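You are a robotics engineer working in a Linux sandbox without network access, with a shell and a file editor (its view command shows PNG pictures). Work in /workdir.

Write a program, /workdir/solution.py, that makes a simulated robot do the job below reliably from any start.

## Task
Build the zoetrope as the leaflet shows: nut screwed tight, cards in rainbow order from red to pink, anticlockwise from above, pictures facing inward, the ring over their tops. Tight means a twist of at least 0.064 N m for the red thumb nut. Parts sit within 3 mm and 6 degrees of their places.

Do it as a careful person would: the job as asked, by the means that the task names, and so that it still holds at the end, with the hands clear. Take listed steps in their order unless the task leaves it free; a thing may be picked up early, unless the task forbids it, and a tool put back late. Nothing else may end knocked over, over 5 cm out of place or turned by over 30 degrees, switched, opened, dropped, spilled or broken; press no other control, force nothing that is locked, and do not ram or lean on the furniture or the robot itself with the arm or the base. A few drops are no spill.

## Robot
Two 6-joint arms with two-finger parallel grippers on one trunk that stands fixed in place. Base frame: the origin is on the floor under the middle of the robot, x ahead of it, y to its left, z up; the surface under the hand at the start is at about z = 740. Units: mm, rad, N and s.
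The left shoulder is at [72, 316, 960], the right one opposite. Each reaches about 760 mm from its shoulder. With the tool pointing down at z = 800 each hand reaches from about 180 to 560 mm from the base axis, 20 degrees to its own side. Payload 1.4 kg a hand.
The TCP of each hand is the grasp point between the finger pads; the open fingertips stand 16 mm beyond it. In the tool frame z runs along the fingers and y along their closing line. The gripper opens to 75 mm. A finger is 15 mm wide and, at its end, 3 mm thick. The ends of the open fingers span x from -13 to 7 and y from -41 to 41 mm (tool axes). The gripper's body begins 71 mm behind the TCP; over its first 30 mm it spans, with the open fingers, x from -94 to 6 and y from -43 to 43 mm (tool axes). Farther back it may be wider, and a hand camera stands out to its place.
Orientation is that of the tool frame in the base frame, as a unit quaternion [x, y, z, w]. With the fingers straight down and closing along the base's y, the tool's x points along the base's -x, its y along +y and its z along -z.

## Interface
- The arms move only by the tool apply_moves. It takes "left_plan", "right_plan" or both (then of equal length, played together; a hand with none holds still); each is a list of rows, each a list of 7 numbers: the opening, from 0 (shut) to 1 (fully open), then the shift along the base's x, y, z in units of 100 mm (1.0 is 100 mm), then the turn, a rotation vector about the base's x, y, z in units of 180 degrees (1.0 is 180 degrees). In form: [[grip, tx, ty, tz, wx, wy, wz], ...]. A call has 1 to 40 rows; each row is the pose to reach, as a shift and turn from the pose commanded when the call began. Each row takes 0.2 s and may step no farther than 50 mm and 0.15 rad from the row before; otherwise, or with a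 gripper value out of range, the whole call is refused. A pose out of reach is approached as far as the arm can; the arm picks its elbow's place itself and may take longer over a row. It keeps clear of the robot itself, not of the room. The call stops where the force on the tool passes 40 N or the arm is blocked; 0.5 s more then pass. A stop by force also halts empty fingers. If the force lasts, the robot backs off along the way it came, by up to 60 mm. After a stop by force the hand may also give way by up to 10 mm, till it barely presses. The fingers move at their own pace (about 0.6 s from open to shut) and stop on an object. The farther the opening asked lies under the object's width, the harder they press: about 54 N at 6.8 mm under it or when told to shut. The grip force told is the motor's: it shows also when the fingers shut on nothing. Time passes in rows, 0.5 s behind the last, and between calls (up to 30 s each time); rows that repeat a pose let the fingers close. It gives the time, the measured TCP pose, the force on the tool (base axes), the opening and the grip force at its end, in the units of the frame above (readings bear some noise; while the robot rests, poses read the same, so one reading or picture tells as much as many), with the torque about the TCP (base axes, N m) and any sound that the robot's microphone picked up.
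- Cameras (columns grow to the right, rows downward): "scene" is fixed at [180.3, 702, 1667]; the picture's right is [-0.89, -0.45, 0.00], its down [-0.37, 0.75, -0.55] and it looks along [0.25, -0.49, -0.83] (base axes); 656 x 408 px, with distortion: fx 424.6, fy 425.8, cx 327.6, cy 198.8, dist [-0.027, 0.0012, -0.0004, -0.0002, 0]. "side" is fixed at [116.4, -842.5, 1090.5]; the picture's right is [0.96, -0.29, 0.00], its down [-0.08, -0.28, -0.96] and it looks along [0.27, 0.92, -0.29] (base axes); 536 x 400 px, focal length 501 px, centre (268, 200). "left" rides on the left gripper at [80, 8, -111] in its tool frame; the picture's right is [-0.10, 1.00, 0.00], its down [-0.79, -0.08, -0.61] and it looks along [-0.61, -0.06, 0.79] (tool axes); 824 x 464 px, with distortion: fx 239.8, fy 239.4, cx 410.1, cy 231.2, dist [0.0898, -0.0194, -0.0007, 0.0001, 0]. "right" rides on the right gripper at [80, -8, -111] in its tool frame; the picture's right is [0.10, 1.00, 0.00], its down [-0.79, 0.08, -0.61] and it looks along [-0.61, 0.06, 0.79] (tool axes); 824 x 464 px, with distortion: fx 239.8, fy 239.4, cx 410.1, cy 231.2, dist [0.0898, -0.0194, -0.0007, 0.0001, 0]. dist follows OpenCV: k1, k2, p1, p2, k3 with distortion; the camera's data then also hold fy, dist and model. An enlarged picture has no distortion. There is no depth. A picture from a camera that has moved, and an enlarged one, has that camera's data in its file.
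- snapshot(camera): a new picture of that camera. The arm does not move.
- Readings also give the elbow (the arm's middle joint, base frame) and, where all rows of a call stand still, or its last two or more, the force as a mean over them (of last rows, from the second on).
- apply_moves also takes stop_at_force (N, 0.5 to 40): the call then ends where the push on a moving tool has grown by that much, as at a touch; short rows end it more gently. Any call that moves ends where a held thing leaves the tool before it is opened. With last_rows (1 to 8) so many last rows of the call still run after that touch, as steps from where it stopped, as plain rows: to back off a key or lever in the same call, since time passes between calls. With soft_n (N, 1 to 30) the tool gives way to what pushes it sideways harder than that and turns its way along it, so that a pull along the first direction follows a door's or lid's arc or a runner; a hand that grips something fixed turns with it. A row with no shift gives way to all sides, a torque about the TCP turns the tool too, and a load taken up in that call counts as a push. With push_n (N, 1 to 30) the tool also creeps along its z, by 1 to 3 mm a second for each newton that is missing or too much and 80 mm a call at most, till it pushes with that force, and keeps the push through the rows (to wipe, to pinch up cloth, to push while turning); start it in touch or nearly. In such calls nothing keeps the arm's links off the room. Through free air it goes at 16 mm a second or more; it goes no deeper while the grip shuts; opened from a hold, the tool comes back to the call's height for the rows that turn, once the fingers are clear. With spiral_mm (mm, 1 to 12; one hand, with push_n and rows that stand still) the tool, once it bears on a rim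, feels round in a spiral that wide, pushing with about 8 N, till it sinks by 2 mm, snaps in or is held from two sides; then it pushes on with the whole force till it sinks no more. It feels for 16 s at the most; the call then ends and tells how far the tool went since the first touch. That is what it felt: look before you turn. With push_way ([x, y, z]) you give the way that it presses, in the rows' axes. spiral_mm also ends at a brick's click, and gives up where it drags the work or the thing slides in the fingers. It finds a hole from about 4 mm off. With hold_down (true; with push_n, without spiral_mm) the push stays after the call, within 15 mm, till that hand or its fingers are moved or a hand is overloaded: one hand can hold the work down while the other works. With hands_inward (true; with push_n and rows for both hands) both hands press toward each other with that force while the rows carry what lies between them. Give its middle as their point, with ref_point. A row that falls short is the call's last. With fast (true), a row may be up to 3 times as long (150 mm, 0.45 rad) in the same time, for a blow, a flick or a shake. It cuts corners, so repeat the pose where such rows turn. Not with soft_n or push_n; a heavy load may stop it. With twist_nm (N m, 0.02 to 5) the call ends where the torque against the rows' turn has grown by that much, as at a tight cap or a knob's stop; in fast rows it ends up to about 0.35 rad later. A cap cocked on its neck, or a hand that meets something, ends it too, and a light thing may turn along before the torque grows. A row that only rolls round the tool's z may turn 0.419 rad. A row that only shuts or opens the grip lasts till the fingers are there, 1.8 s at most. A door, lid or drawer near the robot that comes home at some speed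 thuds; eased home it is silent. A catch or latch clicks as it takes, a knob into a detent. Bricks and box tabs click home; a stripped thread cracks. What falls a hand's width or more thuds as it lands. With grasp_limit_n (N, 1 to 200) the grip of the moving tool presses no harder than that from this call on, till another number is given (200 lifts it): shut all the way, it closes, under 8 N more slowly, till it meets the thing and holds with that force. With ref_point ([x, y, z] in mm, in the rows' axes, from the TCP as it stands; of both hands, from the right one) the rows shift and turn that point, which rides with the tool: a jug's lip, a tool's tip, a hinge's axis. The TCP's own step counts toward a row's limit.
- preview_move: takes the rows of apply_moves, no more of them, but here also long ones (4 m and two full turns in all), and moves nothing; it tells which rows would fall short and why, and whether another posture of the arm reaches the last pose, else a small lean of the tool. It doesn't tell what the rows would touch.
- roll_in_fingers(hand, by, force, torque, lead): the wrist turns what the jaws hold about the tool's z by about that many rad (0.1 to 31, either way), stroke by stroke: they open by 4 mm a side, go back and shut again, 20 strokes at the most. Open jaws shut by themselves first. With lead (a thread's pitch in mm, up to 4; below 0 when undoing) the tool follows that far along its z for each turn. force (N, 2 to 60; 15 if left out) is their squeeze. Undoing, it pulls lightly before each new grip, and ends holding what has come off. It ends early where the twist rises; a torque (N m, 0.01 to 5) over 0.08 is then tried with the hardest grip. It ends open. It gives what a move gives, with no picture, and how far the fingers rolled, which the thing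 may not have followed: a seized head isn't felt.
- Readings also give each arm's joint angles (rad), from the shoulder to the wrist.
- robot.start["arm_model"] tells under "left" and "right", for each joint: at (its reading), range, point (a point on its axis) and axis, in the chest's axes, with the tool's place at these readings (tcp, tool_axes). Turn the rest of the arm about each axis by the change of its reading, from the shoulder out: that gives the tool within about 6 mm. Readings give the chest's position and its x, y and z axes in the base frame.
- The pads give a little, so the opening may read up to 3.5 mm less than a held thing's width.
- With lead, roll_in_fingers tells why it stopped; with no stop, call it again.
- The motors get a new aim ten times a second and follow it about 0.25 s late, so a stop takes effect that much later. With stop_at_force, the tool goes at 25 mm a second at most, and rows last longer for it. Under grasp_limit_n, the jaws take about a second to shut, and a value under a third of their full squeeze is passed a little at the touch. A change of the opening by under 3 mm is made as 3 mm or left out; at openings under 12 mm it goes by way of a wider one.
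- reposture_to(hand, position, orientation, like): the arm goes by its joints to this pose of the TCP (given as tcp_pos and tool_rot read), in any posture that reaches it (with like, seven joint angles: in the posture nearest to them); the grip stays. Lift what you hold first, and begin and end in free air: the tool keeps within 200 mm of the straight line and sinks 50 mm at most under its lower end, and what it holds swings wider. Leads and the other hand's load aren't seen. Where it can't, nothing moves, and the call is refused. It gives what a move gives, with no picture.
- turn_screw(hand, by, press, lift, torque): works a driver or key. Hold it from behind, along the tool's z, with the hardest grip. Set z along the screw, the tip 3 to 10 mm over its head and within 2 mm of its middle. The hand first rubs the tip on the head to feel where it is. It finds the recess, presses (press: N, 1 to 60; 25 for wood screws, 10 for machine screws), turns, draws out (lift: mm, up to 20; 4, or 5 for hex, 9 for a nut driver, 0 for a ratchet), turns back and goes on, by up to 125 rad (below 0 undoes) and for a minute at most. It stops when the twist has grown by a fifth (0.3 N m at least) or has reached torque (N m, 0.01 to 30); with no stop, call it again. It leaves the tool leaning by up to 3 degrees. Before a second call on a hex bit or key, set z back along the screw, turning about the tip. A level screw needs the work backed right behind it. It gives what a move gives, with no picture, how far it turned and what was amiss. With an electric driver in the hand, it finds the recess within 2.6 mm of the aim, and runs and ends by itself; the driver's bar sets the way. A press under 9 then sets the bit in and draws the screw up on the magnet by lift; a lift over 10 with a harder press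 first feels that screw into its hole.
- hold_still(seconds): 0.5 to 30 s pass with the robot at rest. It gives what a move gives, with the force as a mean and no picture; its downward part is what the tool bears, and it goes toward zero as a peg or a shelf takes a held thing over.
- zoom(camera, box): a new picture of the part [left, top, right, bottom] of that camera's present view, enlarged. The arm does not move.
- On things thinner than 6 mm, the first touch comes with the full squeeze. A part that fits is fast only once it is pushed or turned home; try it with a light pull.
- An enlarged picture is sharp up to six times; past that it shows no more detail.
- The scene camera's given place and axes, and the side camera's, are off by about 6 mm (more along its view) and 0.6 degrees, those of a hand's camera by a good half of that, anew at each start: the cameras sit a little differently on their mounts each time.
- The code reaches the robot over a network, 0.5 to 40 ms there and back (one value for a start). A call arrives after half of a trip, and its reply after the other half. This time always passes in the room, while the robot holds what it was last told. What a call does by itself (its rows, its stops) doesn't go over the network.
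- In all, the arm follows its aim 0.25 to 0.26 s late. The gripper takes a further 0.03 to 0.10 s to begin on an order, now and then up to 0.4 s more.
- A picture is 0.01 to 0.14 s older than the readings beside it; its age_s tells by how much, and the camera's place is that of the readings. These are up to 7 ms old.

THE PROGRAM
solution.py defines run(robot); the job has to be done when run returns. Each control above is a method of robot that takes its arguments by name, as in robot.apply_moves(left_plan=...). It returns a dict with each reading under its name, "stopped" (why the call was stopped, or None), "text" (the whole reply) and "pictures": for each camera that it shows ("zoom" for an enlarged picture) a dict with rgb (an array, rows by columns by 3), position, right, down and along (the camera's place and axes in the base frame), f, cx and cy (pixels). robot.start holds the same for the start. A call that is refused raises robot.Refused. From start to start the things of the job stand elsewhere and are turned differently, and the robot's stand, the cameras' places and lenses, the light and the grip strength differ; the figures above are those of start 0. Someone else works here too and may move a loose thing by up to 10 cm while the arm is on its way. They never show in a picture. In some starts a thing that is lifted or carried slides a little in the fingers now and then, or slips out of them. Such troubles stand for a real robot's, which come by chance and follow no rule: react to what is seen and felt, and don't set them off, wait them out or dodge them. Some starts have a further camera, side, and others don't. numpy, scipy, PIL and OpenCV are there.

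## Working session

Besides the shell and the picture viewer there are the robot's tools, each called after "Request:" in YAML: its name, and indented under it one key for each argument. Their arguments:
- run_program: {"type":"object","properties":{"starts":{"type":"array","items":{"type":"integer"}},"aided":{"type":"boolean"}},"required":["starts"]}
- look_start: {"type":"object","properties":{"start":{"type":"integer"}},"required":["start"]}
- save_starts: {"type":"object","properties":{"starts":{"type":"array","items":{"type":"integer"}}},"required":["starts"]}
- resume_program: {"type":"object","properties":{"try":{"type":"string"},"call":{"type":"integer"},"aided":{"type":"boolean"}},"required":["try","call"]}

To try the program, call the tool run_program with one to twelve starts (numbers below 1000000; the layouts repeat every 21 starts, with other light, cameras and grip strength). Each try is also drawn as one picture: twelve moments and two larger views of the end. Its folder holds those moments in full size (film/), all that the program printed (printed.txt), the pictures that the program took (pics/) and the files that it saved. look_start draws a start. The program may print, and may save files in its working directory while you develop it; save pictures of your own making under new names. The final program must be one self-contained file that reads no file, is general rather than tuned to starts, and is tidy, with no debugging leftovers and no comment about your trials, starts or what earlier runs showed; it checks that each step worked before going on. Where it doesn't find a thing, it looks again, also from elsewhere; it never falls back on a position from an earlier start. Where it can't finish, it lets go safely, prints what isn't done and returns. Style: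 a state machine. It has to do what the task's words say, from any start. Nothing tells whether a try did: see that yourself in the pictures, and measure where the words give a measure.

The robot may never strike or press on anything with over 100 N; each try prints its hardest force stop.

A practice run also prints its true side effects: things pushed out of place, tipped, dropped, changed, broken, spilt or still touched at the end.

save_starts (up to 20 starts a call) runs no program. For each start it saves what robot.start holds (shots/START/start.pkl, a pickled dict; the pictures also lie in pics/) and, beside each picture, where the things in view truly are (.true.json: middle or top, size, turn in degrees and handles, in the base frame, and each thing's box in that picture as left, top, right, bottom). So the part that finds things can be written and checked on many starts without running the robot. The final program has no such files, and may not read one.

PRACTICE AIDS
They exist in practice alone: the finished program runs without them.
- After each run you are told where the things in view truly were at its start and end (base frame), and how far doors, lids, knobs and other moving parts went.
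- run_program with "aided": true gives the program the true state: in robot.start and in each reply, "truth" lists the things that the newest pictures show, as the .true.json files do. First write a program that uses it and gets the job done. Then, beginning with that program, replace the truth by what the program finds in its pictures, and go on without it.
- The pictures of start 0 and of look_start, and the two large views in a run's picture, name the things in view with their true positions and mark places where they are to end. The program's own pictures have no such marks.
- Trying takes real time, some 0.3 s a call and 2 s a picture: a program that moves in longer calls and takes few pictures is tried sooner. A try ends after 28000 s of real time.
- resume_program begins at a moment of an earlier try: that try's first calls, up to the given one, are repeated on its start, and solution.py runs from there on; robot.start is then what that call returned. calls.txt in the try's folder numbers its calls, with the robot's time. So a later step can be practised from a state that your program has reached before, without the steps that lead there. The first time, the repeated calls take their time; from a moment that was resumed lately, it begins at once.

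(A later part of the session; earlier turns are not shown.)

```bash
cd /workdir; sed -n 1,330p src/60_job.py
```

```text
# ---------------------------------------------------------------- the job

STROKE = 104 * DEG
# Level offsets of further tries at a fit.
SEARCH = [(0, 0), (0, 0), (1.2, 0), (-1.2, 0), (0, 1.2), (0, -1.2), (2.2, 0), (-2.2, 0)]
TROUBLES_PER_PART = 8


class Job:
    """The state machine. Each state does one step, checks it and names the next state."""

    def __init__(self, robot):
        self.shop = Workshop([Arm(robot, "left"), Arm(robot, "right")])
        self.state, self.troubles = "survey", collections.Counter()
        self.arm, self.grasp, self.let_go, self.rack_place, self.homes = None, None, None, None, {}
        self.tight, self.centred = False, False

    def run(self):
        while self.state != "done":
            try:
                self.state = getattr(self, self.state)()
            except Trouble as trouble:
                print(f"{self.state}: {trouble}")
                self.troubles[len(self.shop.stack)] += 1
                self.state = "recover" if self.setbacks < TROUBLES_PER_PART else "give_up"

    @property
    def setbacks(self):
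        """How many steps have failed with the stack as it is now."""
        return self.troubles[len(self.shop.stack)]

    def due(self):
        """The state that the build has come to."""
        shop, count = self.shop, len(self.shop.stack)
        if not count:
            return "survey"
        if self.let_go:
            return "find_part"
        if shop.off_site() or shop.holder(shop.part("stand")):
            return "place_stand"
        if count < 5:
            return ("mount_collar", "mount_turntable", "mount_collar", "start_nut")[count - 1]
        if not self.tight:
            return "reach_nut"
        if shop.waiting_cards():
            return "take_card"
        if self.strayed_racks():
            return "return_rack"
        if shop.loose("ring"):
            return "fit_ring"
        return "finish" if self.centred else "lift_ring"

    # -- beginning, mishaps and end

    def survey(self):
        self.shop.survey((0, 7, -7, 4, -4, 10, -10, 2)[self.setbacks] * DEG)
        return "place_stand"

    def withdraw(self):
        """Notes what a hand has lost, and brings the hands out of touch."""
        for arm in self.shop.arms:
            if arm.load:
                arm.set_grip(0)
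                arm.load.move_to(arm.pose @ arm.hold)
                if not grips(arm, arm.load):
                    self.let_go, arm.load = arm.load, None
            if arm.way_out is not None:
                if not arm.load:
                    arm.set_grip(max(arm.grip, arm.opening + 12))
                arm.back_out()
                arm.way_out = None

    def recover(self):
        """Looks for what was missed, and after a second setback at everything."""
        shop = self.shop
        self.withdraw()
        if self.setbacks == 2 and shop.stack and not self.let_go:
            shop.unseen += [thing for thing in [shop.anchor] + shop.loose(*MOUNTING_TILTS) if not shop.holder(thing)]
        while shop.unseen:
            shop.find_again(shop.unseen.pop(0))
        return self.due()

    def find_part(self):
        """Looks for a part that has left the fingers: on its seat, in its rack, then on the table."""
        shop, thing = self.shop, self.let_go
        lost_at, self.arm = level(thing.pose, TABLE), shop.free_arm(shop.axis(0))
        if thing.name != "stand":
            shop.view(self.arm, self.arm.bearing(shop.axis(0)) + 4 * DEG * (-1) ** self.setbacks,
                      self.arm.distance(shop.axis(0)) - 40, 935, 5 * DEG)
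        if thing.name == "stand" or not self.take_in(thing):
            if thing.colour:
                self.find_card(thing)
            else:
                thing.move_to(lost_at)
                shop.find_again(thing)
        self.let_go = None
        return self.due()

    def find_card(self, card):
        shop = self.shop
        card.pose = self.rack_place[0].pose @ self.rack_place[1]
        grasps = shop.card_grasps(card)
        if grasps:
            shop.travel(grasps[0].arm, grasps[0].stations(card.pose)[0], grasps[0].opening)
        if not grasps or shop.standing_card(grasps[0].arm, card, *IN_RACK) is None:
            raise Trouble(f"the {card.label} stands neither in its slot nor in its rack")
        card.join(*self.rack_place)

    def check_part(self):
        if not self.take_in(self.let_go):
            raise Trouble(f"the {self.let_go.label} is not on its seat")
        self.let_go = None
        return self.due()

    def take_in(self, thing):
        """Adds a part to the stack if it is next in turn and is seen on its seat. Tells whether it was."""
        shop, count = self.shop, len(self.shop.stack)
        if thing.colour:
            return self.card_stands(thing)
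        if thing.name == "ring":
            return not shop.waiting_cards() and self.ring_lies()
        if thing.name != ("collar", "turntable", "collar", "nut")[count - 1]:
            return False
        if thing.name != "turntable":
            shop.look_at_stack(self.arm)
        seat = SPINDLE_SEATS[count - 1]
        height = self.height_on_spindle(thing, seat + 7 * (thing.name == "nut"))
        if height is None or (abs(height - seat) > 4 and thing.name != "nut"):
            return False
        thing.join(shop.part("stand"), frame((height if thing.name == "nut" else seat) * UP))
        return True

    def height_on_spindle(self, thing, guess):
        """The height over the table at which a part is seen on the spindle, or None."""
        thing.pose, slack = upright(*self.shop.axis(guess)), 0.3 + thing.kind.outer / 40
        fit = Fit(self.shop.close_up(self.arm, thing), thing.pose, thing.kind.outlines,
                  (slack, slack, 6, 0.002, 0.002, 1e-4), 5, 0.006)
        return guess + fit.step[2] if fit.share > 0.35 else None

    def give_up(self):
        print(f"Not done: the step '{self.due()}' and those after it.")
        for action in (self.withdraw, self.shop.set_aside, self.clear_hands):
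            try:
                action()
            except Trouble as trouble:
                print(f"give_up: {trouble}")
        return "done"

    def clear_hands(self):
        for arm in self.shop.arms:
            self.shop.park(arm)

    def finish(self):
        self.clear_hands()
        print("The zoetrope is built.")
        return "done"

    # -- stand, collars and turntable

    def place_stand(self):
        """Carries the stand to a site that both hands reach."""
        shop, stand = self.shop, self.shop.part("stand")
        shop.set_aside(stand)
        if not shop.holder(stand):
            shop.choose_site()
            for thing in shop.loose(*MOUNTING_TILTS):
                for _ in range(3):
                    if apart(thing.place, shop.site) < thing.kind.outer + stand.kind.outer + 16:
                        shop.bring(thing)
            if not shop.off_site():
                return self.due()
            grasp = shop.reaching(shop.takings(stand, stand.resting), shop.site, 20, shop.obstacles(shop.stack))
            if not grasp:
                raise Trouble("no hand can carry the stand")
            shop.pick(grasp)
        shop.put(shop.holder(stand), shop.site)
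        if shop.off_site():
            raise Trouble("the stand is not at its site")
        return self.due()

    def mount_collar(self):
        return self.slide_on(self.shop.loose("collar")[0])

    def mount_turntable(self):
        """Parts that the turntable would hinder the hands from taking are moved before it goes on."""
        shop, turntable = self.shop, self.shop.part("turntable")
        if not shop.holder(turntable):
            shop.set_aside()
            for thing in shop.loose("collar", "nut", "ring"):
                if apart(thing.place, shop.axis(0)) < thing.kind.outer + 170:
                    shop.prepare(thing)
        return self.slide_on(turntable)

    def approach(self, thing, seat, height):
        """Fetches a part and brings it over the spindle, turned so that the hand can take it down. Returns that turn."""
        shop = self.shop
        self.arm = arm = shop.fetch(thing)
        pose = shop.setting(arm, thing, arm.hold, shop.axis(seat), height - seat, shop.obstacles(shop.stack))
        if pose is None:
            shop.set_aside()
            raise Trouble(f"the {thing.label} does not reach its seat as it is held")
        shop.travel(arm, raised(pose, height - seat) @ inverse(arm.hold))
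        return heading(pose[:3, 0])

    def hover(self, yaw, height, offset):
        """Centres the load over the spindle at a height, by looks at both."""
        shop, arm = self.shop, self.arm
        hiding = arm.load.name == "turntable"
        if hiding:
            self.look_past_load(yaw)
        for _ in range(5):
            shop.look_at_load(arm)
            (shop.peek if hiding else shop.confirm)(arm, shop.anchor)
            pose = upright(*(shop.axis(height) + (*offset, 0)), yaw)
            miss = difference(arm.pose @ arm.hold, pose)
            if math.hypot(*miss[:2]) < 0.5 and abs(miss[2]) < 2:
                break
            arm.settle(pose @ inverse(arm.hold), 0.5)
        arm.way_out = raised(arm.aimed, 5)

    def look_past_load(self, yaw):
        """Takes the load aside for a look at the stand, and back over it."""
        shop, arm = self.shop, self.arm
        aside = min((raised(arm.aimed, 8) @ frame((0, side, 0)) for side in (-110, 110)),
                    key=lambda pose: arm.distance(pose[:3, 3]))
        shop.travel(arm, arm.tool(arm.within_reach(aside, arm.aim)))
        shop.look_at_load(arm)
        shop.look_at_stack(arm)
        shop.travel(arm, upright(*shop.axis(SPINDLE_TIP + 13), yaw) @ inverse(arm.hold))

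    def slide_on(self, thing):
        """Puts a collar or the turntable on the spindle and lets it down to its seat."""
        seat = SPINDLE_SEATS[len(self.shop.stack) - 1]
        yaw = self.approach(thing, seat, SPINDLE_TIP + 13)
        for offset in SEARCH:
            self.hover(yaw, SPINDLE_TIP + 5, offset)
            if self.let_down(seat + 3):
                return self.leave_load()
            self.arm.back_out(6.0)
        raise Trouble(f"the {thing.label} does not go onto the spindle")

    def let_down(self, height):
        """Lowers the load along the spindle in growing steps. Tells whether nothing held it up."""
        arm, free = self.arm, self.arm.held_up
        for step in (12, 6, 12, 25, 25, 25):
            rest = (arm.pose @ arm.hold)[2, 3] - self.shop.axis(height)[2]
            if rest > 1.5:
                arm.move_by(-min(step, rest) * UP, 4.0 if step < 20 else 8.0)
            if arm.held_up - free > 4.5:
                return rest - min(step, rest) + arm.held_up - free < 5
        return True

    def leave_load(self):
        self.let_go = self.arm.load
        self.shop.release(self.arm)
        return "check_part"

    # -- the nut

    def start_nut(self):
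        """Presses the nut on the spindle's tip and turns it, until a light pull shows that the thread has taken."""
        shop, nut = self.shop, self.shop.part("nut")
        self.arm = arm = shop.fetch(nut)
        yaw = arm.bearing(shop.axis(0)) - heading(-inverse(arm.hold)[:3, 0])
        shop.travel(arm, upright(*shop.axis(SPINDLE_TIP + 14), yaw + 60 * DEG) @ inverse(arm.hold))
        for offset in SEARCH:
            self.hover(yaw + 60 * DEG, SPINDLE_TIP + 3, offset)
            free = arm.held_up
            arm.move_by((shop.axis(SPINDLE_TIP - 7) - (arm.pose @ arm.hold)[:3, 3])[2] * UP, 2.5)
            arm.swivel(upright(*(arm.aimed @ arm.hold)[:3, 3], yaw), arm.hold, 60 * DEG, -STROKE, 0.11)
            arm.move_by(12 * UP, 3.0)
            if self.thread_holds(free):
                arm.move_by(-9 * UP, 3.0)
                arm.load = None
                nut.join(shop.part("stand"), frame((SPINDLE_TIP - 4) * UP))
                shop.look_at_stack(arm)
                return "tighten_nut"
        raise Trouble("the nut does not take the thread")

    def thread_holds(self, free):
        """Whether the nut is still down on the spindle after the pull, which may have raised the whole stack.

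        If that cannot be seen, it goes by whether the hand is drawn down.
        """
        shop, arm, nut = self.shop, self.arm, self.arm.load
        with contextlib.suppress(Trouble):
            shop.look_at_load(arm)
        picture = shop.close_up(arm, shop.part("turntable"))
        hanging = upright(*(nut.place - (SPINDLE_TIP - 2 - TURNTABLE_SEAT) * UP))
        fit = Fit(picture.screened_by([nut]), hanging, turntable_outlines, (4, 4, 6, 0.03, 0.03, 1e-4), 8)
        if fit.share < WELL_SEEN:
            return arm.held_up - free < -2.3
        return carry(inverse(fit.pose), nut.place)[2] < SPINDLE_TIP - 0.5 - TURNTABLE_SEAT

    def nut_height(self):
        shop, nut = self.shop, self.shop.part("nut")
        shop.look_at_stack(self.arm)
        height = self.height_on_spindle(nut, nut.place[2] - shop.axis(0)[2])
        if height is None:
            raise Trouble("the nut is not seen on the spindle")
        nut.join(shop.part("stand"), frame(height * UP))
        return height

    def reach_nut(self):
        """Brings the open fingers round the nut on the spindle."""
        shop, nut = self.shop, self.shop.part("nut")
        self.arm = arm = shop.nearest_arms(nut.place)[0]
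        shop.travel(arm, backed(pinch(nut.place + nut.kind.floor * UP, arm.bearing(nut.place), 0), nut), span(nut))
        self.nut_height()
        arm.way_out = arm.aimed
        arm.steer(pinch(nut.place + nut.kind.floor * UP, arm.bearing(nut.place), 0))
        return "tighten_nut"

    def stroke(self, angle):
        """Takes a new grip on the nut and turns it clockwise. Tells how much of the angle the twist cut off."""
        arm, nut = self.arm, self.shop.part("nut")
        axis, hold = upright(*nut.place, arm.bearing(nut.place)), inverse(pinch(nut.kind.floor * UP, 0, 0))

        def roll(pose):
            return wrap(heading(-pose[:3, 0]) - arm.bearing(nut.place))

        arm.way_out = backed(arm.pose, nut)
        arm.set_grip(nut.kind.width + 10)
        arm.swivel(axis, hold, roll(arm.aimed), STROKE, 0.4, fast=True)
        arm.way_out = backed(arm.pose, nut)
        arm.set_grip(0, grasp_limit_n=15)
        self.shop.check_width(arm, nut)
        twist = {"twist_nm": 0.15} if angle > STROKE else {}
        stopped = arm.swivel(raised(axis, -3.5), hold, STROKE, STROKE - angle, 0.12, **twist)
        rest = roll(arm.pose) - (STROKE - angle)
```

```bash
cd /workdir; sed -n 330,620p src/60_job.py; cat dev/build.py dev/main.py
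```

```text
        rest = roll(arm.pose) - (STROKE - angle)
        arm.way_out = backed(arm.pose, nut)
        arm.set_grip(nut.kind.width + 10)
        return rest if stopped else 0.0

    def tighten_nut(self):
        """Screws the nut down until, twice running, it resists or turns the whole stand, and then a little farther.

        Either sign takes twice the twist that the task asks for.
        """
        turntable, signs = self.shop.part("turntable"), 0
        for _ in range(24):
            yaw = heading(turntable.pose[:3, 0])
            rest = self.stroke(2 * STROKE)
            seated = self.nut_height() < NUT_SEAT + 1.5
            followed = abs(wrap(yaw - heading(turntable.pose[:3, 0]), 45 * DEG)) > 4 * DEG
            signs = signs + 1 if seated and (followed or rest > (STROKE if signs else 0)) else 0
            if signs == 2:
                self.stroke(30 * DEG)
                self.tight = True
                self.shop.part("nut").join(self.shop.part("stand"), frame(NUT_SEAT * UP))
                self.arm.back_out()
                self.shop.look_at_stack(self.arm)
                return "take_card"
        raise Trouble("the nut does not come tight")

    # -- the cards

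    def take_card(self):
        shop, cards = self.shop, self.shop.waiting_cards()
        if shop.holder(cards[0]):
            return "regrip_card" if self.grasp.slipped or self.setbacks > 1 else "insert_card"
        choices = [shop.card_grasps(card) for card in cards]
        if not all(choices):
            return "haul_rack"
        if len(cards) == len(RAINBOW):
            shop.first_slot = 0
            shop.first_slot = max(range(8), key=lambda index: shop.served_in_a_row(choices, index * math.pi / 4))
        self.grasp = shop.serving(choices[0])
        if not self.grasp:
            return "spin_turntable"
        rack = cards[0].group[0]
        self.rack_place = rack, inverse(rack.pose) @ cards[0].pose
        shop.pick(self.grasp)
        return "insert_card"

    def regrip_card(self):
        arm = self.grasp.arm
        self.shop.regrip(self.grasp, self.shop.room_for_load(arm, arm.hold, self.grasp.hold))
        return "insert_card"

    def insert_card(self):
        """Brings the held card over its slot from outside and enters it."""
        shop, card = self.shop, self.shop.waiting_cards()[0]
        self.arm = arm = shop.holder(card)
        for offset in (0, 0, 0.6, -0.6, 1.2, -1.2):
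            shop.travel(arm, card_tool(shop.mouth(card), arm.hold, 2.5, -25, 20, CARD_DIP))
            self.look_at_card()
            arm.way_out = card_tool(shop.mouth(card), arm.hold, 2.5, 0, 12, CARD_DIP)
            arm.steer(arm.way_out, 6.0)
            if (self.aim_card(card, offset) and self.enter_slot(card)) or not self.lift_card():
                return "seat_card"
        raise Trouble(f"the {card.label} does not go into its slot")

    def look_at_card(self):
        """Measures the held card and the slots."""
        self.shop.look_at_load(self.arm)
        if self.grasp.slipped:
            raise Trouble(f"the {self.grasp.thing.label} has slid in the fingers")
        self.shop.look_at_stack(self.arm)

    def card_corners(self, card):
        """The lower corners of the held card in its slot's frame, that on the camera's side first."""
        near = math.copysign(CARD_SIZE[0] / 2, self.arm.hold[0, 0])
        return carry(inverse(self.shop.mouth(card)) @ self.arm.pose @ self.arm.hold, [(near, 0, 0), (-near, 0, 0)])

    def aim_card(self, card, offset):
        """Brings the card's lowest corner just over the slot, until a new look agrees. Tells whether it hangs free."""
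        shop, arm = self.shop, self.arm
        for _ in range(6):
            arm.steer(card_tool(shop.mouth(card), arm.hold, 2.5, offset, 3.5, CARD_DIP))
            if arm.held_up > 2.8:
                return False
            self.look_at_card()
            x, y, z = self.card_corners(card)[0]
            if abs(y - offset) < 0.35 and abs(CARD_SIZE[0] / 2 - abs(x) - 2.5) < 1.2 and abs(z - 3.5) < 1.5:
                break
        return True

    def enter_slot(self, card):
        """Dips the corner in, runs it against the slot's end, which gives way, and stands the card up there.

        Tells whether both corners are in.
        """
        shop, arm, turntable = self.shop, self.arm, self.shop.part("turntable")
        way = math.copysign(DEG, arm.hold[0, 0])
        arm.move_by(-(self.card_corners(card)[0, 2] + 3.5) * UP, 2.0)
        steps = [(1.2, 0, -3.5, 8), (0, 0, -3.5, 8), (0, 1, -3.5, 8), (0, 1.5, -5, 6.3), (0, 2, -6.8, 4.5),
                 (0, 2.3, -8.4, 2.5), (0, 2.5, -10, 0.5)]
        arm.play(arm.following(card_tool(shop.mouth(card, spin * way), arm.hold, along, 0, height, dip * DEG)
                               for along, spin, height, dip in steps for _ in range(2)))
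        turntable.move_to(turntable.pose @ upright(0, 0, 0, 2 * way))
        shop.look_at_stack(arm)
        corners = self.card_corners(card)
        return (corners[:, 2].max() < -4.7 and abs(corners[0, 1]) < 2 and abs(corners[:, 0].mean()) < 4.5
                and arm.held_up < 3.5)

    def lift_card(self):
        """Lifts the card off its slot. Tells whether it came free: a stack that rises with it is set down again."""
        arm, down = self.arm, self.arm.aimed
        arm.way_out = raised(down, 24)
        arm.back_out(5.0)
        if self.shop.look(arm, self.shop.anchor):
            return True
        arm.move(down, 3.0)
        self.shop.look_at_stack(arm)
        return False

    def seat_card(self):
        """Pushes the entered card to the bottom, with a new grip if it binds, and lets it go in any case."""
        arm, card = self.arm, self.arm.load
        with contextlib.suppress(Trouble):
            for _ in range(3):
                arm.move(card_tool(self.shop.mouth(card), arm.hold, 0, 0, -SLOT_DEPTH - 5, 0), 3.0)
                down = self.card_corners(card)[:, 2].max() < 4.5 - SLOT_DEPTH
                arm.move_by(4 * UP)
                if down:
                    break
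                arm.set_grip(8)
                arm.set_grip(0)
        return self.leave_load()

    def card_stands(self, card):
        """Adds a card to the stack if it is seen at the bottom of its slot. Tells whether it was."""
        shop = self.shop
        shop.look_at_stack(self.arm)
        seat = shop.slot_of(card) @ frame(-SLOT_DEPTH * UP)
        card.pose = shop.part("turntable").pose @ seat
        seen = shop.standing_card(self.arm, card, *IN_SLOT)
        if seen is None or seen[2, 3] - card.place[2] > 3.5:
            return False
        card.join(shop.part("turntable"), seat)
        return True

    def spin_turntable(self):
        """Turns the turntable by a standing card so that the next slots come within reach."""
        shop, turntable = self.shop, self.shop.part("turntable")
        choices, spins = [shop.card_grasps(card) for card in shop.waiting_cards()[:4]], np.arange(-180, 181, 15) * DEG
        counts = [shop.served_in_a_row(choices, spin) for spin in spins]
        ranks = sorted(((min(counts[max(0, i - 1):i + 2]) + counts[i], -abs(spin), spin)
                        for i, spin in enumerate(spins) if counts[i]), reverse=True)
        handles = [grasp for card in shop.stack if card.colour for grasp in shop.card_grasps(card)]
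        for share, (_, _, spin), grasp in itertools.product((1, 0.5), ranks, handles):
            in_tool = grasp.hold @ inverse(grasp.thing.pose) @ turntable.pose
            arc = [turntable.pose @ upright(0, 0, 0, angle) @ inverse(in_tool) for angle in np.linspace(0, share * spin, 8)]
            if shop.workable(grasp.arm, arc + [backed(arc[-1], grasp.thing)], 14, shop.obstacles(shop.stack)):
                self.spin_by(grasp, share * spin)
                return "take_card"
        raise Trouble("no card can turn the turntable")

    def spin_by(self, grasp, spin):
        shop, arm, card, turntable = self.shop, grasp.arm, grasp.thing, self.shop.part("turntable")
        shop.close_on(grasp, 20)
        axis, arm.way_out = level(turntable.pose), None
        try:
            arm.swivel(axis, inverse(arm.aimed) @ axis, 0, spin, 0.07)
        finally:
            done = heading((arm.pose @ grasp.hold)[:3, 0]) - heading(card.pose[:3, 0])
            turntable.move_to(turntable.pose @ upright(0, 0, 0, done))
            arm.way_out = backed(arm.pose, card)
        arm.set_grip(span(card) - 4)
        arm.back_out()
        shop.look_at_stack(arm)

    # -- racks that are too far

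    def haul_rack(self):
        shop = self.shop
        rack = next(card.group[0] for card in shop.waiting_cards() if not shop.card_grasps(card))
        if not shop.draw_rack(rack, self.homes.setdefault(rack, rack.pose)):
            shop.make_room(rack)
        elif not all(map(shop.card_grasps, rack.group[1:])):
            raise Trouble("the rack is still too far")
        return "take_card"

    def strayed_racks(self):
        """The racks that are far from their places, and that a push across their length brings nearer."""
        return [rack for rack, home in self.homes.items() if apart(rack.place, home[:3, 3]) > RACK_LEEWAY
                and abs(carry(inverse(rack.pose), home[:3, 3])[1]) > 10]

    def return_rack(self):
        """Pushes an emptied rack back to where it stood."""
        shop, rack = self.shop, self.strayed_racks()[0]
        arm, home = shop.nearest_arms(rack.place)[0], self.homes[rack][:3, 3]
        tilt = shop.push_tilt(arm, rack.pose, home, shop.obstacles([rack]))
        if tilt is None:
            raise Trouble("the rack cannot be pushed back")
        shop.push(arm, rack, home, tilt)
        if rack in self.strayed_racks():
            raise Trouble("the rack is not back in its place")
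        return self.due()

    # -- the ring

    def fit_ring(self):
        """Lowers the ring until it rests with the cards' tops in its groove, and shifts it until it is centred."""
        yaw, arm = self.approach(self.shop.part("ring"), RING_SEAT, CARD_TOP + 18), self.arm
        for offset in 2 * np.array(SEARCH):
            self.hover(yaw, CARD_TOP + 5, offset)
            self.touch_down()
            miss = self.ring_miss()
            if self.ring_is_down(miss):
                break
            arm.back_out(6.0)
        else:
            raise Trouble("the ring does not go over the cards")
        for _ in range(5):
            if miss is None or math.hypot(*miss[:2]) < 0.9:
                break
            rested = shifted(arm.aimed, -miss * (1, 1, 0))
            arm.move(raised(rested, 7), 3.0)
            arm.move(rested, 2.0)
            miss = self.ring_miss()
        return self.leave_load()

    def touch_down(self):
        """Lowers the load until something holds it up, and leaves a light push on it."""
        arm = self.arm
        for step in (10, *[3] * 7):
            arm.move_by(-step * UP, 2.5)
            if arm.held_up > 4:
                return arm.move_by((arm.held_up - 2.5) * UP, 2.0)
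        raise Trouble(f"nothing bears the {arm.load.label}")

    def ring_miss(self):
        """How far the resting ring is from its seat, or None. The nut's depth is taken from the ring's, which is better seen."""
        shop, ring, nut = self.shop, self.shop.part("ring"), self.shop.part("nut")
        shop.look_at_stack(self.arm)
        picture = shop.close_up(self.arm, ring)
        fit = Fit(picture, ring.pose, ring_outlines, (4, 4, 4, 0.03, 0.03, 1e-4), 4)
        if fit.share < WELL_SEEN:
            return None
        ring.pose, height = fit.pose, fit.pose[2, 3] - shop.axis(RING_SEAT)[2]
        middle = Fit(picture.screened_by(shop.things, nut), raised(nut.pose, height), nut_outlines,
                     (5, 5, 1e-3, 1e-3, 1e-3, 1e-4), 5)
        return np.r_[ring.place[:2] - middle.pose[:2, 3], height]

    def ring_is_down(self, miss):
        return miss is not None and miss[2] < 4 and lean(self.shop.part("ring").pose) < 3 * DEG

    def ring_lies(self):
        """Adds the ring to the stack if it is seen on the cards, and notes whether it is centred. Tells whether it was seen."""
        ring, stand = self.shop.part("ring"), self.shop.part("stand")
        ring.pose = upright(*self.shop.axis(RING_SEAT))
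        miss = self.ring_miss()
        if miss is not None:
            leeway = 1.8 + 0.2 * self.troubles[len(stand.group) + 1]
            self.centred = self.ring_is_down(miss) and math.hypot(*miss[:2]) < leeway
            ring.join(stand, inverse(stand.pose) @ ring.pose)
        return miss is not None

    def lift_ring(self):
        """Takes the ring off again, as it does not lie evenly."""
        shop, ring = self.shop, self.shop.part("ring")
        self.troubles[len(shop.stack)] += 1
        grasp = next(shop.distinct_grasps(shop.nearest_arms(ring.place), ring, level(ring.pose), MOUNTING_TILTS["ring"],
                                          shop.obstacles(shop.stack)), None)
        if grasp is None or self.setbacks >= TROUBLES_PER_PART:
            raise Trouble("the ring does not lie evenly on the cards")
        shop.pick(grasp)
        return "fit_ring"


def run(robot):
    Job(robot).run()
"""build.py script.py [checkpoint file] -> solution.py"""
import sys,glob,base64,zlib,os,re
os.chdir('/workdir')
s='\n\n'.join(open(f).read() for f in sorted(glob.glob('src/*.py')))+open('dev/rec.py').read()
if len(sys.argv)>2 and sys.argv[2]!='-':
    n=int(re.findall(r'ck_(\d+)',sys.argv[2])[0])
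    s+='CHECKPOINT=(%d,_zl.decompress(_b64.b64decode(%r)))\n'%(n,base64.b64encode(zlib.compress(open(sys.argv[2],'rb').read())))
s+=(open('dev/main.py').read() if '/y' in sys.argv[1] else '')+open(sys.argv[1]).read()
if len(sys.argv)>3: s+='STOP_AT=%r\n'%sys.argv[3]
compile(s,'solution.py','exec'); open('solution.py','w').write(s); print(len(s.split('\n')),'lines')

# ---- development driver
import time as _time, sys as _sys
STOP_AT=None; EXPERIMENT=None
def _instrument(robot):
    fi=Fit.__init__
    def fit(s,picture,guess,outlines,spread,reach,*a,**k):
        fi(s,picture,guess,outlines,spread,reach,*a,**k)
        who=_sys._getframe(1).f_code.co_name
        if who=='fit_card': return
        if who in('fit_slots',): return print('   [%d] fit slots share %.2f at'%(robot.n,s.share),s.pose[:3,3],'yaw %.1f'%(heading(s.pose[:3,0])/DEG))
        print('   [%d] fit %s %s step'%(robot.n,who,getattr(outlines,'__qualname__','').split('_')[0]),s.step[:3],s.step[3:]/DEG,'share %.2f'%s.share,'at',s.pose[:3,3])
    Fit.__init__=fit
    fc=fit_card
    def card(picture,c,guesses,*a):
        r=fc(picture,c,guesses,*a); pose,share,guess=r.pose,r.share,guesses[0]; d=difference(np.eye(4),inverse(guess@frame(a[2]))@pose@frame(a[2]))
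        print('   [%d] fit %s %s step'%(robot.n,_sys._getframe(1).f_code.co_name,c.colour),d[:3],d[3:]/DEG,'share %.2f'%share)
        return r
    globals()['fit_card']=card
    def d(x):
        if isinstance(x,(bool,np.bool_,str)): return str(x)
        if isinstance(x,Thing): return x.label
        if isinstance(x,Arm): return x.name
        if isinstance(x,Grasp): return '%s %s tilt%.0f lean%.0f'%(x.arm.name,x.thing.label,math.acos(min(1,-x.hold[2,2]))/DEG,x.lean/DEG)
        if isinstance(x,np.ndarray) and x.shape==(4,4): return 'tilt%.0f'%(math.acos(min(1,-x[2,2]))/DEG) if x[2,2]<0 else 'pose'
        return str(np.round(x,2)) if x is not None and np.size(x)<7 else str(x) if x is None else ''
    def trace(cls,name,head=True):
        f=getattr(cls,name)
        def g(s,*a,**k):
            if head: print(' [%d t=%.0f] %s('%(robot.n,robot.t,name)+', '.join(d(x) for x in a)+')')
            r=f(s,*a,**k)
            arm=getattr(s,'arm',None)
            if isinstance(r,(bool,np.bool_,float)) or name in('touch_down','ring_miss','card_corners','hover'):
                print('  [%d] %s ->'%(robot.n,name),d(r if not isinstance(r,np.ndarray) else r.ravel()),'lag',difference(arm.aimed,arm.pose)[:3] if arm else '')
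            return r
        setattr(cls,name,g)
    for n in('regrip','pick','put','drag','find_again','bring','haul','push'): trace(Workshop,n)
    for n in('hover','aim_card','spin_by'): trace(Job,n)
    for n in('lift_card','let_down','take_in','nut_height','stroke','enter_slot','ring_miss','thread_holds','touch_down','card_corners'): trace(Job,n,False)
    def state(name):
        f=getattr(Job,name)
        def g(s):
            t=_time.process_time()
            try: r=f(s)
            except Trouble:
                print('!! TROUBLE at call',robot.n); raise
            s.state=r; checkpoint(robot,s,'next: %s (cpu %.0f)'%(r,_time.process_time()-t))
            if name=='survey':
                for x in s.shop.things: print('   ',x.label,x.place)
            return 'done' if r==STOP_AT else r
        setattr(Job,name,g)
    for n in 'survey recover find_part check_part place_stand mount_collar mount_turntable start_nut reach_nut tighten_nut take_card regrip_card seat_card insert_card spin_turntable haul_rack return_rack fit_ring lift_ring'.split(): state(n)
def run(robot):
    robot=Recorder(robot,CHECKPOINT[0] if CHECKPOINT else 0)
    _instrument(robot)
    job=thaw(CHECKPOINT[1],robot) if CHECKPOINT else Job(robot)
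    try:
        job.run()
        if EXPERIMENT: EXPERIMENT(job,robot)
    except Exception:
        import traceback
        tb=traceback.format_exc(); print(' '+tb); _bi.print('CRASH', ' | '.join(l.strip() for l in tb.split('\n')[-5:] if l.strip(' ~^'))[:300])
    finally: robot.dump()
```

```bash
cd /workdir; ls runs | tail -8; grep -n -B6 -A25 "TROUBLE" runs/047_start24/trace.txt | sed -n 1,200p | cut -c1-190
```

```text
046_start40
046_start46
047_start22
047_start24
047_start26
047_start28
047_start57
047_start58
57-  [140] take_in -> True lag [0.58 0.45 0.46]
58-== checkpoint 140 t=214 next: mount_turntable (cpu 0)
59- [140 t=214] pick(right turntable tilt20 lean0)
60-   [145] fit look turntable step [ 0.36 -1.07 -2.01] [ 0.18 -0.51  0.  ] share 1.00 at [ 477.8  -181.77  737.99]
61-   [153] fit look_at_load turntable step [ 0.99 -0.23  0.31] [ 0.17 -0.78  0.  ] share 1.00 at [ 478.23 -181.59  760.26]
62-   [call 154] STOPPED stopped in row 5 (right hand): the held thing left the tool; the commanded pose is now the measured one
63:!! TROUBLE at call 154
64-mount_turntable: the right arm was stopped: stopped in row 5 (right hand): the held thing left the tool; the commanded pose is now the measured one
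65-== checkpoint 155 t=237 next: find_part (cpu 0)
66-   [162] fit height_on_spindle turntable step [-3.64 -0.86 -0.79] [ 0. -0. -0.] share 0.04 at [373.81  27.06 790.2 ]
67-  [162] take_in -> False lag [-1.97  2.99  1.01]
68- [162 t=250] find_again(turntable)
69-   [167] fit look turntable step [-2.24 -1.7   0.74] [-0.02 -0.38 -0.  ] share 0.98 at [ 481.59 -181.22  740.74]
70-== checkpoint 167 t=261 next: mount_turntable (cpu 0)
71- [167 t=261] pick(right turntable tilt20 lean0)
72-   [171] fit look turntable step [ 2.59  0.58 -1.75] [ 0.02 -0.54 -0.  ] share 1.00 at [ 483.92 -179.94  738.25]
73-   [179] fit look_at_load turntable step [ 0.98 -0.17  0.11] [ 0.03 -0.79  0.  ] share 1.00 at [ 483.49 -179.94  761.13]
74- [180 t=279] hover(0.8, 120.0, [0 0])
75-   [182] fit look_at_load turntable step [-0.11  0.12  0.11] [ 0.05 -0.06 -0.  ] share 0.90 at [297.74 102.56 876.23]
76-   [183] fit look stand step [-2.28  1.49 -0.06] [ 0.16 -0.09 -0.  ] share 1.00 at [377.31  30.18 739.94]
77-   [185] fit look_at_load turntable step [ 0.02 -0.01 -0.05] [-0.02  0.12  0.  ] share 1.00 at [377.04  27.17 869.9 ]
78-   [186] fit peek stand step [-0.01 -0.83 -0.16] [ 0.01 -0.   -0.  ] share 0.82 at [376.77  29.56 739.79]
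79-   [190] fit look_at_load turntable step [-0.    0.02 -0.02] [ 0.01 -0.02  0.  ] share 0.97 at [376.07  31.   860.82]
80-   [191] fit peek stand step [-0.74  0.91 -0.15] [ 0.01 -0.   -0.  ] share 0.80 at [376.79  30.73 739.64]
81-  [191] hover -> None lag [ 0.35 -0.9   0.21]
82-  [196] let_down -> True lag [-0.24 -2.    1.36]
83-== checkpoint 198 t=297 next: check_part (cpu 1)
84-   [199] fit height_on_spindle turntable step [-0.09 -2.26 -0.58] [ 0.12 -0.13 -0.  ] share 0.98 at [376.53  28.42 791.06]
85-  [199] take_in -> True lag [ 1.   -0.65  1.  ]
86-== checkpoint 199 t=297 next: mount_collar (cpu 0)
87- [199 t=297] bring(collar)
88- [199 t=297] pick(left collar tilt38 lean0)
--
108-   [241] fit slots share 0.97 at [377.26  30.13 792.62] yaw -57.2
109-   [242] fit height_on_spindle collar step [-0.05 -0.21 -0.72] [-0. -0. -0.] share 1.00 at [377.07  29.74 831.9 ]
110-  [242] take_in -> True lag [ 0.67  0.38 -0.27]
111-== checkpoint 242 t=358 next: start_nut (cpu 0)
112- [242 t=358] pick(left nut tilt0 lean0)
113-   [246] fit look nut step [ 1.89 -0.66  0.6 ] [ 0.09 -0.06 -0.  ] share 0.72 at [573.75 211.19 740.6 ]
114:!! TROUBLE at call 249
115-start_nut: the nut is not between the fingers
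116-== checkpoint 251 t=373 next: start_nut (cpu 0)
117- [251 t=373] pick(left nut tilt0 lean0)
118-   [254] fit look nut step [0. 0. 0.] [0. 0. 0.] share 0.00 at [573.75 211.19 740.  ]
119:!! TROUBLE at call 254
120-start_nut: the nut is not where it was
121- [254 t=376] find_again(nut)
122-   [258] fit look nut step [0. 0. 0.] [0. 0. 0.] share 0.00 at [573.75 211.19 740.  ]
123-   [259] fit look nut step [-1.36  0.72  1.11] [-0.05 -0.09 -0.  ] share 0.81 at [627.64 147.72 741.11]
124- [259 t=382] find_again(turntable)
125-   [262] fit look turntable step [-2.18 -2.33  2.63] [ 0.21 -0.04  0.  ] share 1.00 at [374.3   30.93 794.63]
126-   [262] fit slots share 0.99 at [374.47  30.77 794.15] yaw -57.4
127- [262 t=386] find_again(nut)
128-   [265] fit look nut step [1.87 1.89 1.08] [-0.03 -0.08  0.  ] share 0.67 at [629.51 149.61 741.08]
129- [265 t=390] find_again(ring)
130-   [270] fit look ring step [ 4.04 -1.47 -6.87] [-0.07 -0.48 -0.  ] share 0.99 at [ 522.42 -409.37  733.13]
131-== checkpoint 270 t=399 next: start_nut (cpu 1)
132- [270 t=399] bring(nut)
133- [270 t=399] pick(left nut tilt30 lean0)
134-   [275] fit look nut step [ 0.28 -0.38  1.  ] [0.2  0.03 0.  ] share 0.89 at [629.79 149.23 741.  ]
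135-   [283] fit look_at_load nut step [ 0.18  0.04 -0.07] [0.37 0.08 0.  ] share 1.00 at [628.23 149.14 764.18]
136- [283 t=423] put(left, [555. 190. 740.])
137-   [287] fit look_at_load nut step [0. 0. 0.] [0. 0. 0.] share 0.00 at [554.95 192.36 761.6 ]
138-   [291] fit look nut step [0. 0. 0.] [0. 0. 0.] share 0.00 at [554.24 189.   740.  ]
139:!! TROUBLE at call 291
140-start_nut: the nut is not where it was
141- [293 t=436] find_again(nut)
142-   [297] fit look nut step [-1.74  0.04  0.56] [-0.01 -0.03  0.  ] share 0.61 at [552.56 189.43 740.56]
143-== checkpoint 297 t=440 next: start_nut (cpu 0)
144- [297 t=440] pick(left nut tilt0 lean0)
145-   [301] fit look nut step [ 1.92 -0.47  1.2 ] [ 0.07 -0.1  -0.  ] share 0.81 at [554.33 188.54 741.2 ]
146-   [309] fit look_at_load nut step [-0.31 -0.02  0.51] [-0.32 -0.12  0.  ] share 0.92 at [554.72 188.84 763.93]
147- [310 t=460] hover(0.34, 118.0, [0 0])
148-   [311] fit look_at_load nut step [ 0.37 -0.08 -0.41] [-0.68 -0.72  0.  ] share 0.91 at [372.88  31.9  871.22]
149-   [312] fit look turntable step [1.41 0.15 1.95] [ 0.08  0.08 -0.  ] share 1.00 at [375.5   29.89 793.95]
150-   [312] fit slots share 0.96 at [375.67  29.9  793.37] yaw -57.2
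151-   [316] fit look_at_load nut step [ 0.33 -0.03 -0.24] [ 0.21 -1.92 -0.  ] share 0.90 at [375.56  29.82 858.05]
152-   [317] fit look turntable step [ 0.23 -0.95  1.89] [ 0.2 -0.  -0. ] share 1.00 at [374.98  29.31 793.89]
153-   [317] fit slots share 0.96 at [375.2   29.32 793.38] yaw -57.3
154-   [321] fit look_at_load nut step [0.14 0.02 0.08] [ 0.   -1.96 -0.  ] share 0.92 at [375.5   29.2  859.21]
155-   [322] fit look turntable step [-0.57 -0.03  1.79] [0.1  0.02 0.  ] share 1.00 at [374.89  29.93 793.79]
156-   [322] fit slots share 0.95 at [375.1   29.95 793.22] yaw -57.2
157-  [322] hover -> None lag [-0.86  0.96  0.18]
158-   [326] fit look_at_load nut step [-0.77  0.03  1.88] [-0.53 -2.45 -0.  ] share 0.87 at [371.46  28.71 857.47]
159-   [327] fit thread_holds turntable step [-2.07 -1.09  2.71] [-0.21  1.8   0.  ] share 0.97 at [369.84  28.16 799.28]
160-  [327] thread_holds -> True lag [-4.33  0.31 -5.33]
161-   [329] fit look turntable step [-1.65 -4.86  3.02] [-0.33  0.26  0.  ] share 0.93 at [370.05  28.85 795.02]
162-   [329] fit slots share 0.98 at [370.08  28.74 794.29] yaw -60.9
163-== checkpoint 329 t=477 next: tighten_nut (cpu 2)
164-  [334] stroke -> 0.0 lag [-2.4   1.    1.62]
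```

```bash
cd /workdir; cat dev/fake.py | head -150; cat dev/ed.py
```

```text
"""kinematic dry run of the planning: python3 dev/fake.py 0,1,r5,... [-v]"""
import sys; sys.path.insert(0,'/workdir/dev')
from off import *
ROOMS=pickle.load(open('/workdir/tmp/rooms.pkl','rb'))
FAR={11:(688,274,21),17:(650,462,26),12:(568,361,-9),15:(532,459,-10)}
NAMES={'stan':'stand','coll':'collar','turn':'turntable','ring':'ring','nut':'nut','rack':'rack'}
def known(s):
    out=[]
    for t in layout(s):
        if 'card' in t['name'] and 'rack' not in t['name']: continue
        n=NAMES.get(t['name'].split()[-1][:4])
        if n: out.append((n,t['centre'][0],t['centre'][1],t['yaw']*DEG if n=='rack' else 0))
    if sum(o[0]=='rack' for o in out)<2:
        f=glob.glob('/workdir/runs/0*_start%d/ck_00[34]*.pkl'%s)
        if f and s not in FAR:
            blob=pickle.loads(open(sorted(f)[-1],'rb').read())
            j=thaw(open(sorted(f)[-1],'rb').read(),None); B=getattr(j,'hands',None) or j.shop
            r=max(B.named('rack'),key=lambda r:r.place[0]); out.append(('rack',*r.place[:2],heading(r.pose[:3,0])))
        else: out.append(('rack',*FAR[s][:2],(90+FAR[s][2])*DEG))
    return out
def mk(o): return Thing(o[0],upright(o[1],o[2],TABLE,o[3]))
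def make(key):
    if not key.startswith('r'):
        s=int(key); things=[mk(o) for o in known(s)]; room=ROOMS.get(s)
    else:
        rng=np.random.default_rng(int(key[1:])); room=None
        while True:
            s=rng.integers(20); base=known(s)
            things=[mk((n,x+rng.normal(0,8),y+rng.normal(0,15),a+rng.normal(0,0.06))) for n,x,y,a in base if n=='rack']
            edge=min(o[1]-(KINDS[o[0]].outer if o[0]!='rack' else 30) for o in base)
            ok=True
            for n in('stand','turntable','ring','collar','collar','nut'):
                for k in range(200):
                    o=[o for o in known(rng.integers(20)) if o[0]==n]; o=o[rng.integers(len(o))]
                    t=mk((n,o[1]+rng.normal(0,25),o[2]+rng.normal(0,25),0))
                    pts=np.vstack([u.surface for u in things])
                    if Hands.elbow_room(t,t.place,pts)>(30 if t.kind.outer<20 else 20) and t.place[0]-t.kind.outer>edge and min(apart(t.place,(60,300)),apart(t.place,(60,-300)))<712: things.append(t); break
                else: ok=False
            if ok: break
    if room is None:
        edge=min(t.surface[:,0].min() for t in things)-25
        room=np.clip(np.minimum(np.minimum(GRID[...,0]-edge,edge+480-GRID[...,0]),GRID[...,1]+520),0,None)
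    racks=sorted([t for t in things if t.name=='rack'],key=lambda r:r.place[0])
    for rack,cols in zip(racks,(('red','pink','yellow','blue'),('teal','orange','purple','green'))):
        if rack.pose[1,0]<0: rack.pose=rack.pose@upright(0,0,0,math.pi)
        for along,c in zip(RACK_SLOTS,cols):
            t=Thing('card',np.eye(4)); t.join(rack,frame((along,0,RACK_FLOOR))); t.colour,t.label=c,c+' card'; things.append(t)
    return things,room
class Sim:
    Refused=RuntimeError
    def __init__(s): s.start=pickle.load(open('/workdir/shots/0/start.pkl','rb')); s.t=0; s.calls=0
LOG=[]; TARGET=[None]
def play(a,path,grip=None,**o):
    a.grip=a.grip if grip is None else grip
    poses=[a.chain(j)[0] for j in [a.aim]+list(path)]
    for p,q in zip(poses,poses[1:]):
        d=difference(p,q); k=3 if o.get('fast') else 1
        assert np.linalg.norm(d[:3])<50*k and np.linalg.norm(d[3:])<0.15*k,('row too long',d)
    a.robot.t+=0.2*len(path)+1; a.robot.calls+=1
    a.aim=path[-1].copy(); a.joints=a.aim.copy()
    if a.grip==0:
        near=[t for t in SHOP.things if t.kind.width and np.linalg.norm(t.surface-a.pose[:3,3],axis=1).min()<20]
        t=a.load or TARGET[0] or (min(near,key=lambda t:np.linalg.norm(t.surface-carry(a.pose,8*UP),axis=1).min()-5*(t.name=='nut')) if near else None)
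        a.opening=t.kind.width-0.5 if t else 0
    else: a.opening=a.grip
    return 'twist_nm' in o
Arm.play=play
Arm.snapshot=lambda a:None
Bench.glance=lambda s,a,p:None
Bench.look=lambda s,a,t,reach=8:(t.move_to(t.resting),True)[1]
Bench.standing_card=lambda s,a,c,x,y:c.pose
def lal(s,a): a.load.move_to(a.pose@a.hold)
Bench.look_at_load=lal
Bench.find_in=lambda s,p,t:True
Job.height_on_spindle=lambda s,t,g: NUT_SEAT if t.name=='nut' else g
Job.thread_holds=lambda s,f:True
Job.ring_miss=lambda s:np.zeros(3)
Bench.peek=lambda s,a,t:None
Job.touch_down=lambda s:s.arm.move_by(-16*UP)
_st=Job.stroke
Job.stroke=lambda s,a:(_st(s,a),4.0)[1]
Job.card_corners=lambda s,c,f=Job.card_corners:f(s,c)
_pick,_put,_drag,_spin=Hands.pick,Hands.put,Hands.drag,Job.spin_by
def tilt(h): return math.acos(min(1,-h[2,2]))/DEG
def pick(s,g):
    LOG.append('%s%s%s%s'%(g.arm.name[0].upper(),(g.thing.colour or g.thing.name)[:3],'t%.0f'%tilt(g.hold) if tilt(g.hold)>1 else '','/%.0f'%(g.lean/DEG) if g.lean else '')); TARGET[0]=g.thing; _pick(s,g); TARGET[0]=None
def put(s,a,p): LOG[-1]+='>%d,%d'%(p[0],p[1]); _put(s,a,p)
def drag(s,a,t,h,sh): LOG.append('DRAG %s %.0f t%.0f'%(t.name,np.linalg.norm(sh),tilt(h))); _drag(s,a,t,h,sh)
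def spin(s,g,a): LOG.append('SPIN %.0f'%(a/DEG)); _spin(s,g,a)
Hands.pick,Hands.put,Hands.drag,Job.spin_by=pick,put,drag,spin
_haul,_push=Hands.haul,Hands.push
def haul(s,g,goal):
    r=g.thing.group[0]; d=difference(r.pose,goal); LOG.append('HAUL %s/%.0f %.0f,%.0f y%.0f'%((g.thing.colour or g.thing.name)[:3],g.lean/DEG,d[0],d[1],d[5]/DEG)); TARGET[0]=g.thing; _haul(s,g,goal); TARGET[0]=None
def push(s,a,r,h,t): _push(s,a,r,h,t); LOG.append('PUSH t%.0f rest %.0f'%(t/DEG,apart(r.place,h)))
Hands.haul,Hands.push=haul,push
def dry(key):
    global SHOP
    things,room=make(key); r=Sim(); job=Job(r); SHOP=job.shop; LOG.clear()
    if '-v' in sys.argv: print(' | '.join('%s %d,%d'%(t.name[:4],*t.place[:2])+(' y%d'%(heading(t.pose[:3,0])/DEG) if t.name=='rack' else '') for t in things if not t.colour))
    def survey(s,aside):
        s.things,s.room=things,room
        for k,run in (('-f','042_start59'),('-g','042_start44'),('-h','041_start23')):
            if k in sys.argv:
                j=thaw(open(sorted(glob.glob('/workdir/runs/%s/ck_*.pkl'%run))[0],'rb').read(),None)
                for a,b in zip(s.arms,j.shop.arms): a.faults=b.faults
        for a in s.arms: a.note_pitch()
    Bench.survey=survey
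    import off; out=[]; off.print=lambda *a:out.append(' '.join(map(str,a)))
    t=time.time()
    try: job.run()
    finally: del off.print
    print(key,'OK' if len(out)==1 else 'TROUBLE' if out[-1].startswith('The z') else 'FAILED','%.0fs cpu, %d calls %.0fs:'%(time.time()-t,r.calls,r.t),' '.join(LOG) if len(out)>1 or '-q' not in sys.argv else '')
    for l in list(dict.fromkeys(out[:-1]))[:4]: print('     ',l)
    return job
if __name__=='__main__':
    for k in sys.argv[1].split(','): dry(k)
def sub(p,*pairs):
    p='/workdir/'+p
    s=open(p).read()
    for a,b in zip(pairs[::2],pairs[1::2]):
        assert s.count(a)==1,(p,a,s.count(a))
        s=s.replace(a,b)
    open(p,'w').write(s)
def between(p,a,b,new):
    p='/workdir/'+p
    s=open(p).read(); assert s.count(a)==1,(a,s.count(a)); i=s.index(a); j=s.index(b,i+len(a)) if b else len(s)
    open(p,'w').write(s[:i]+new+s[j:])
```

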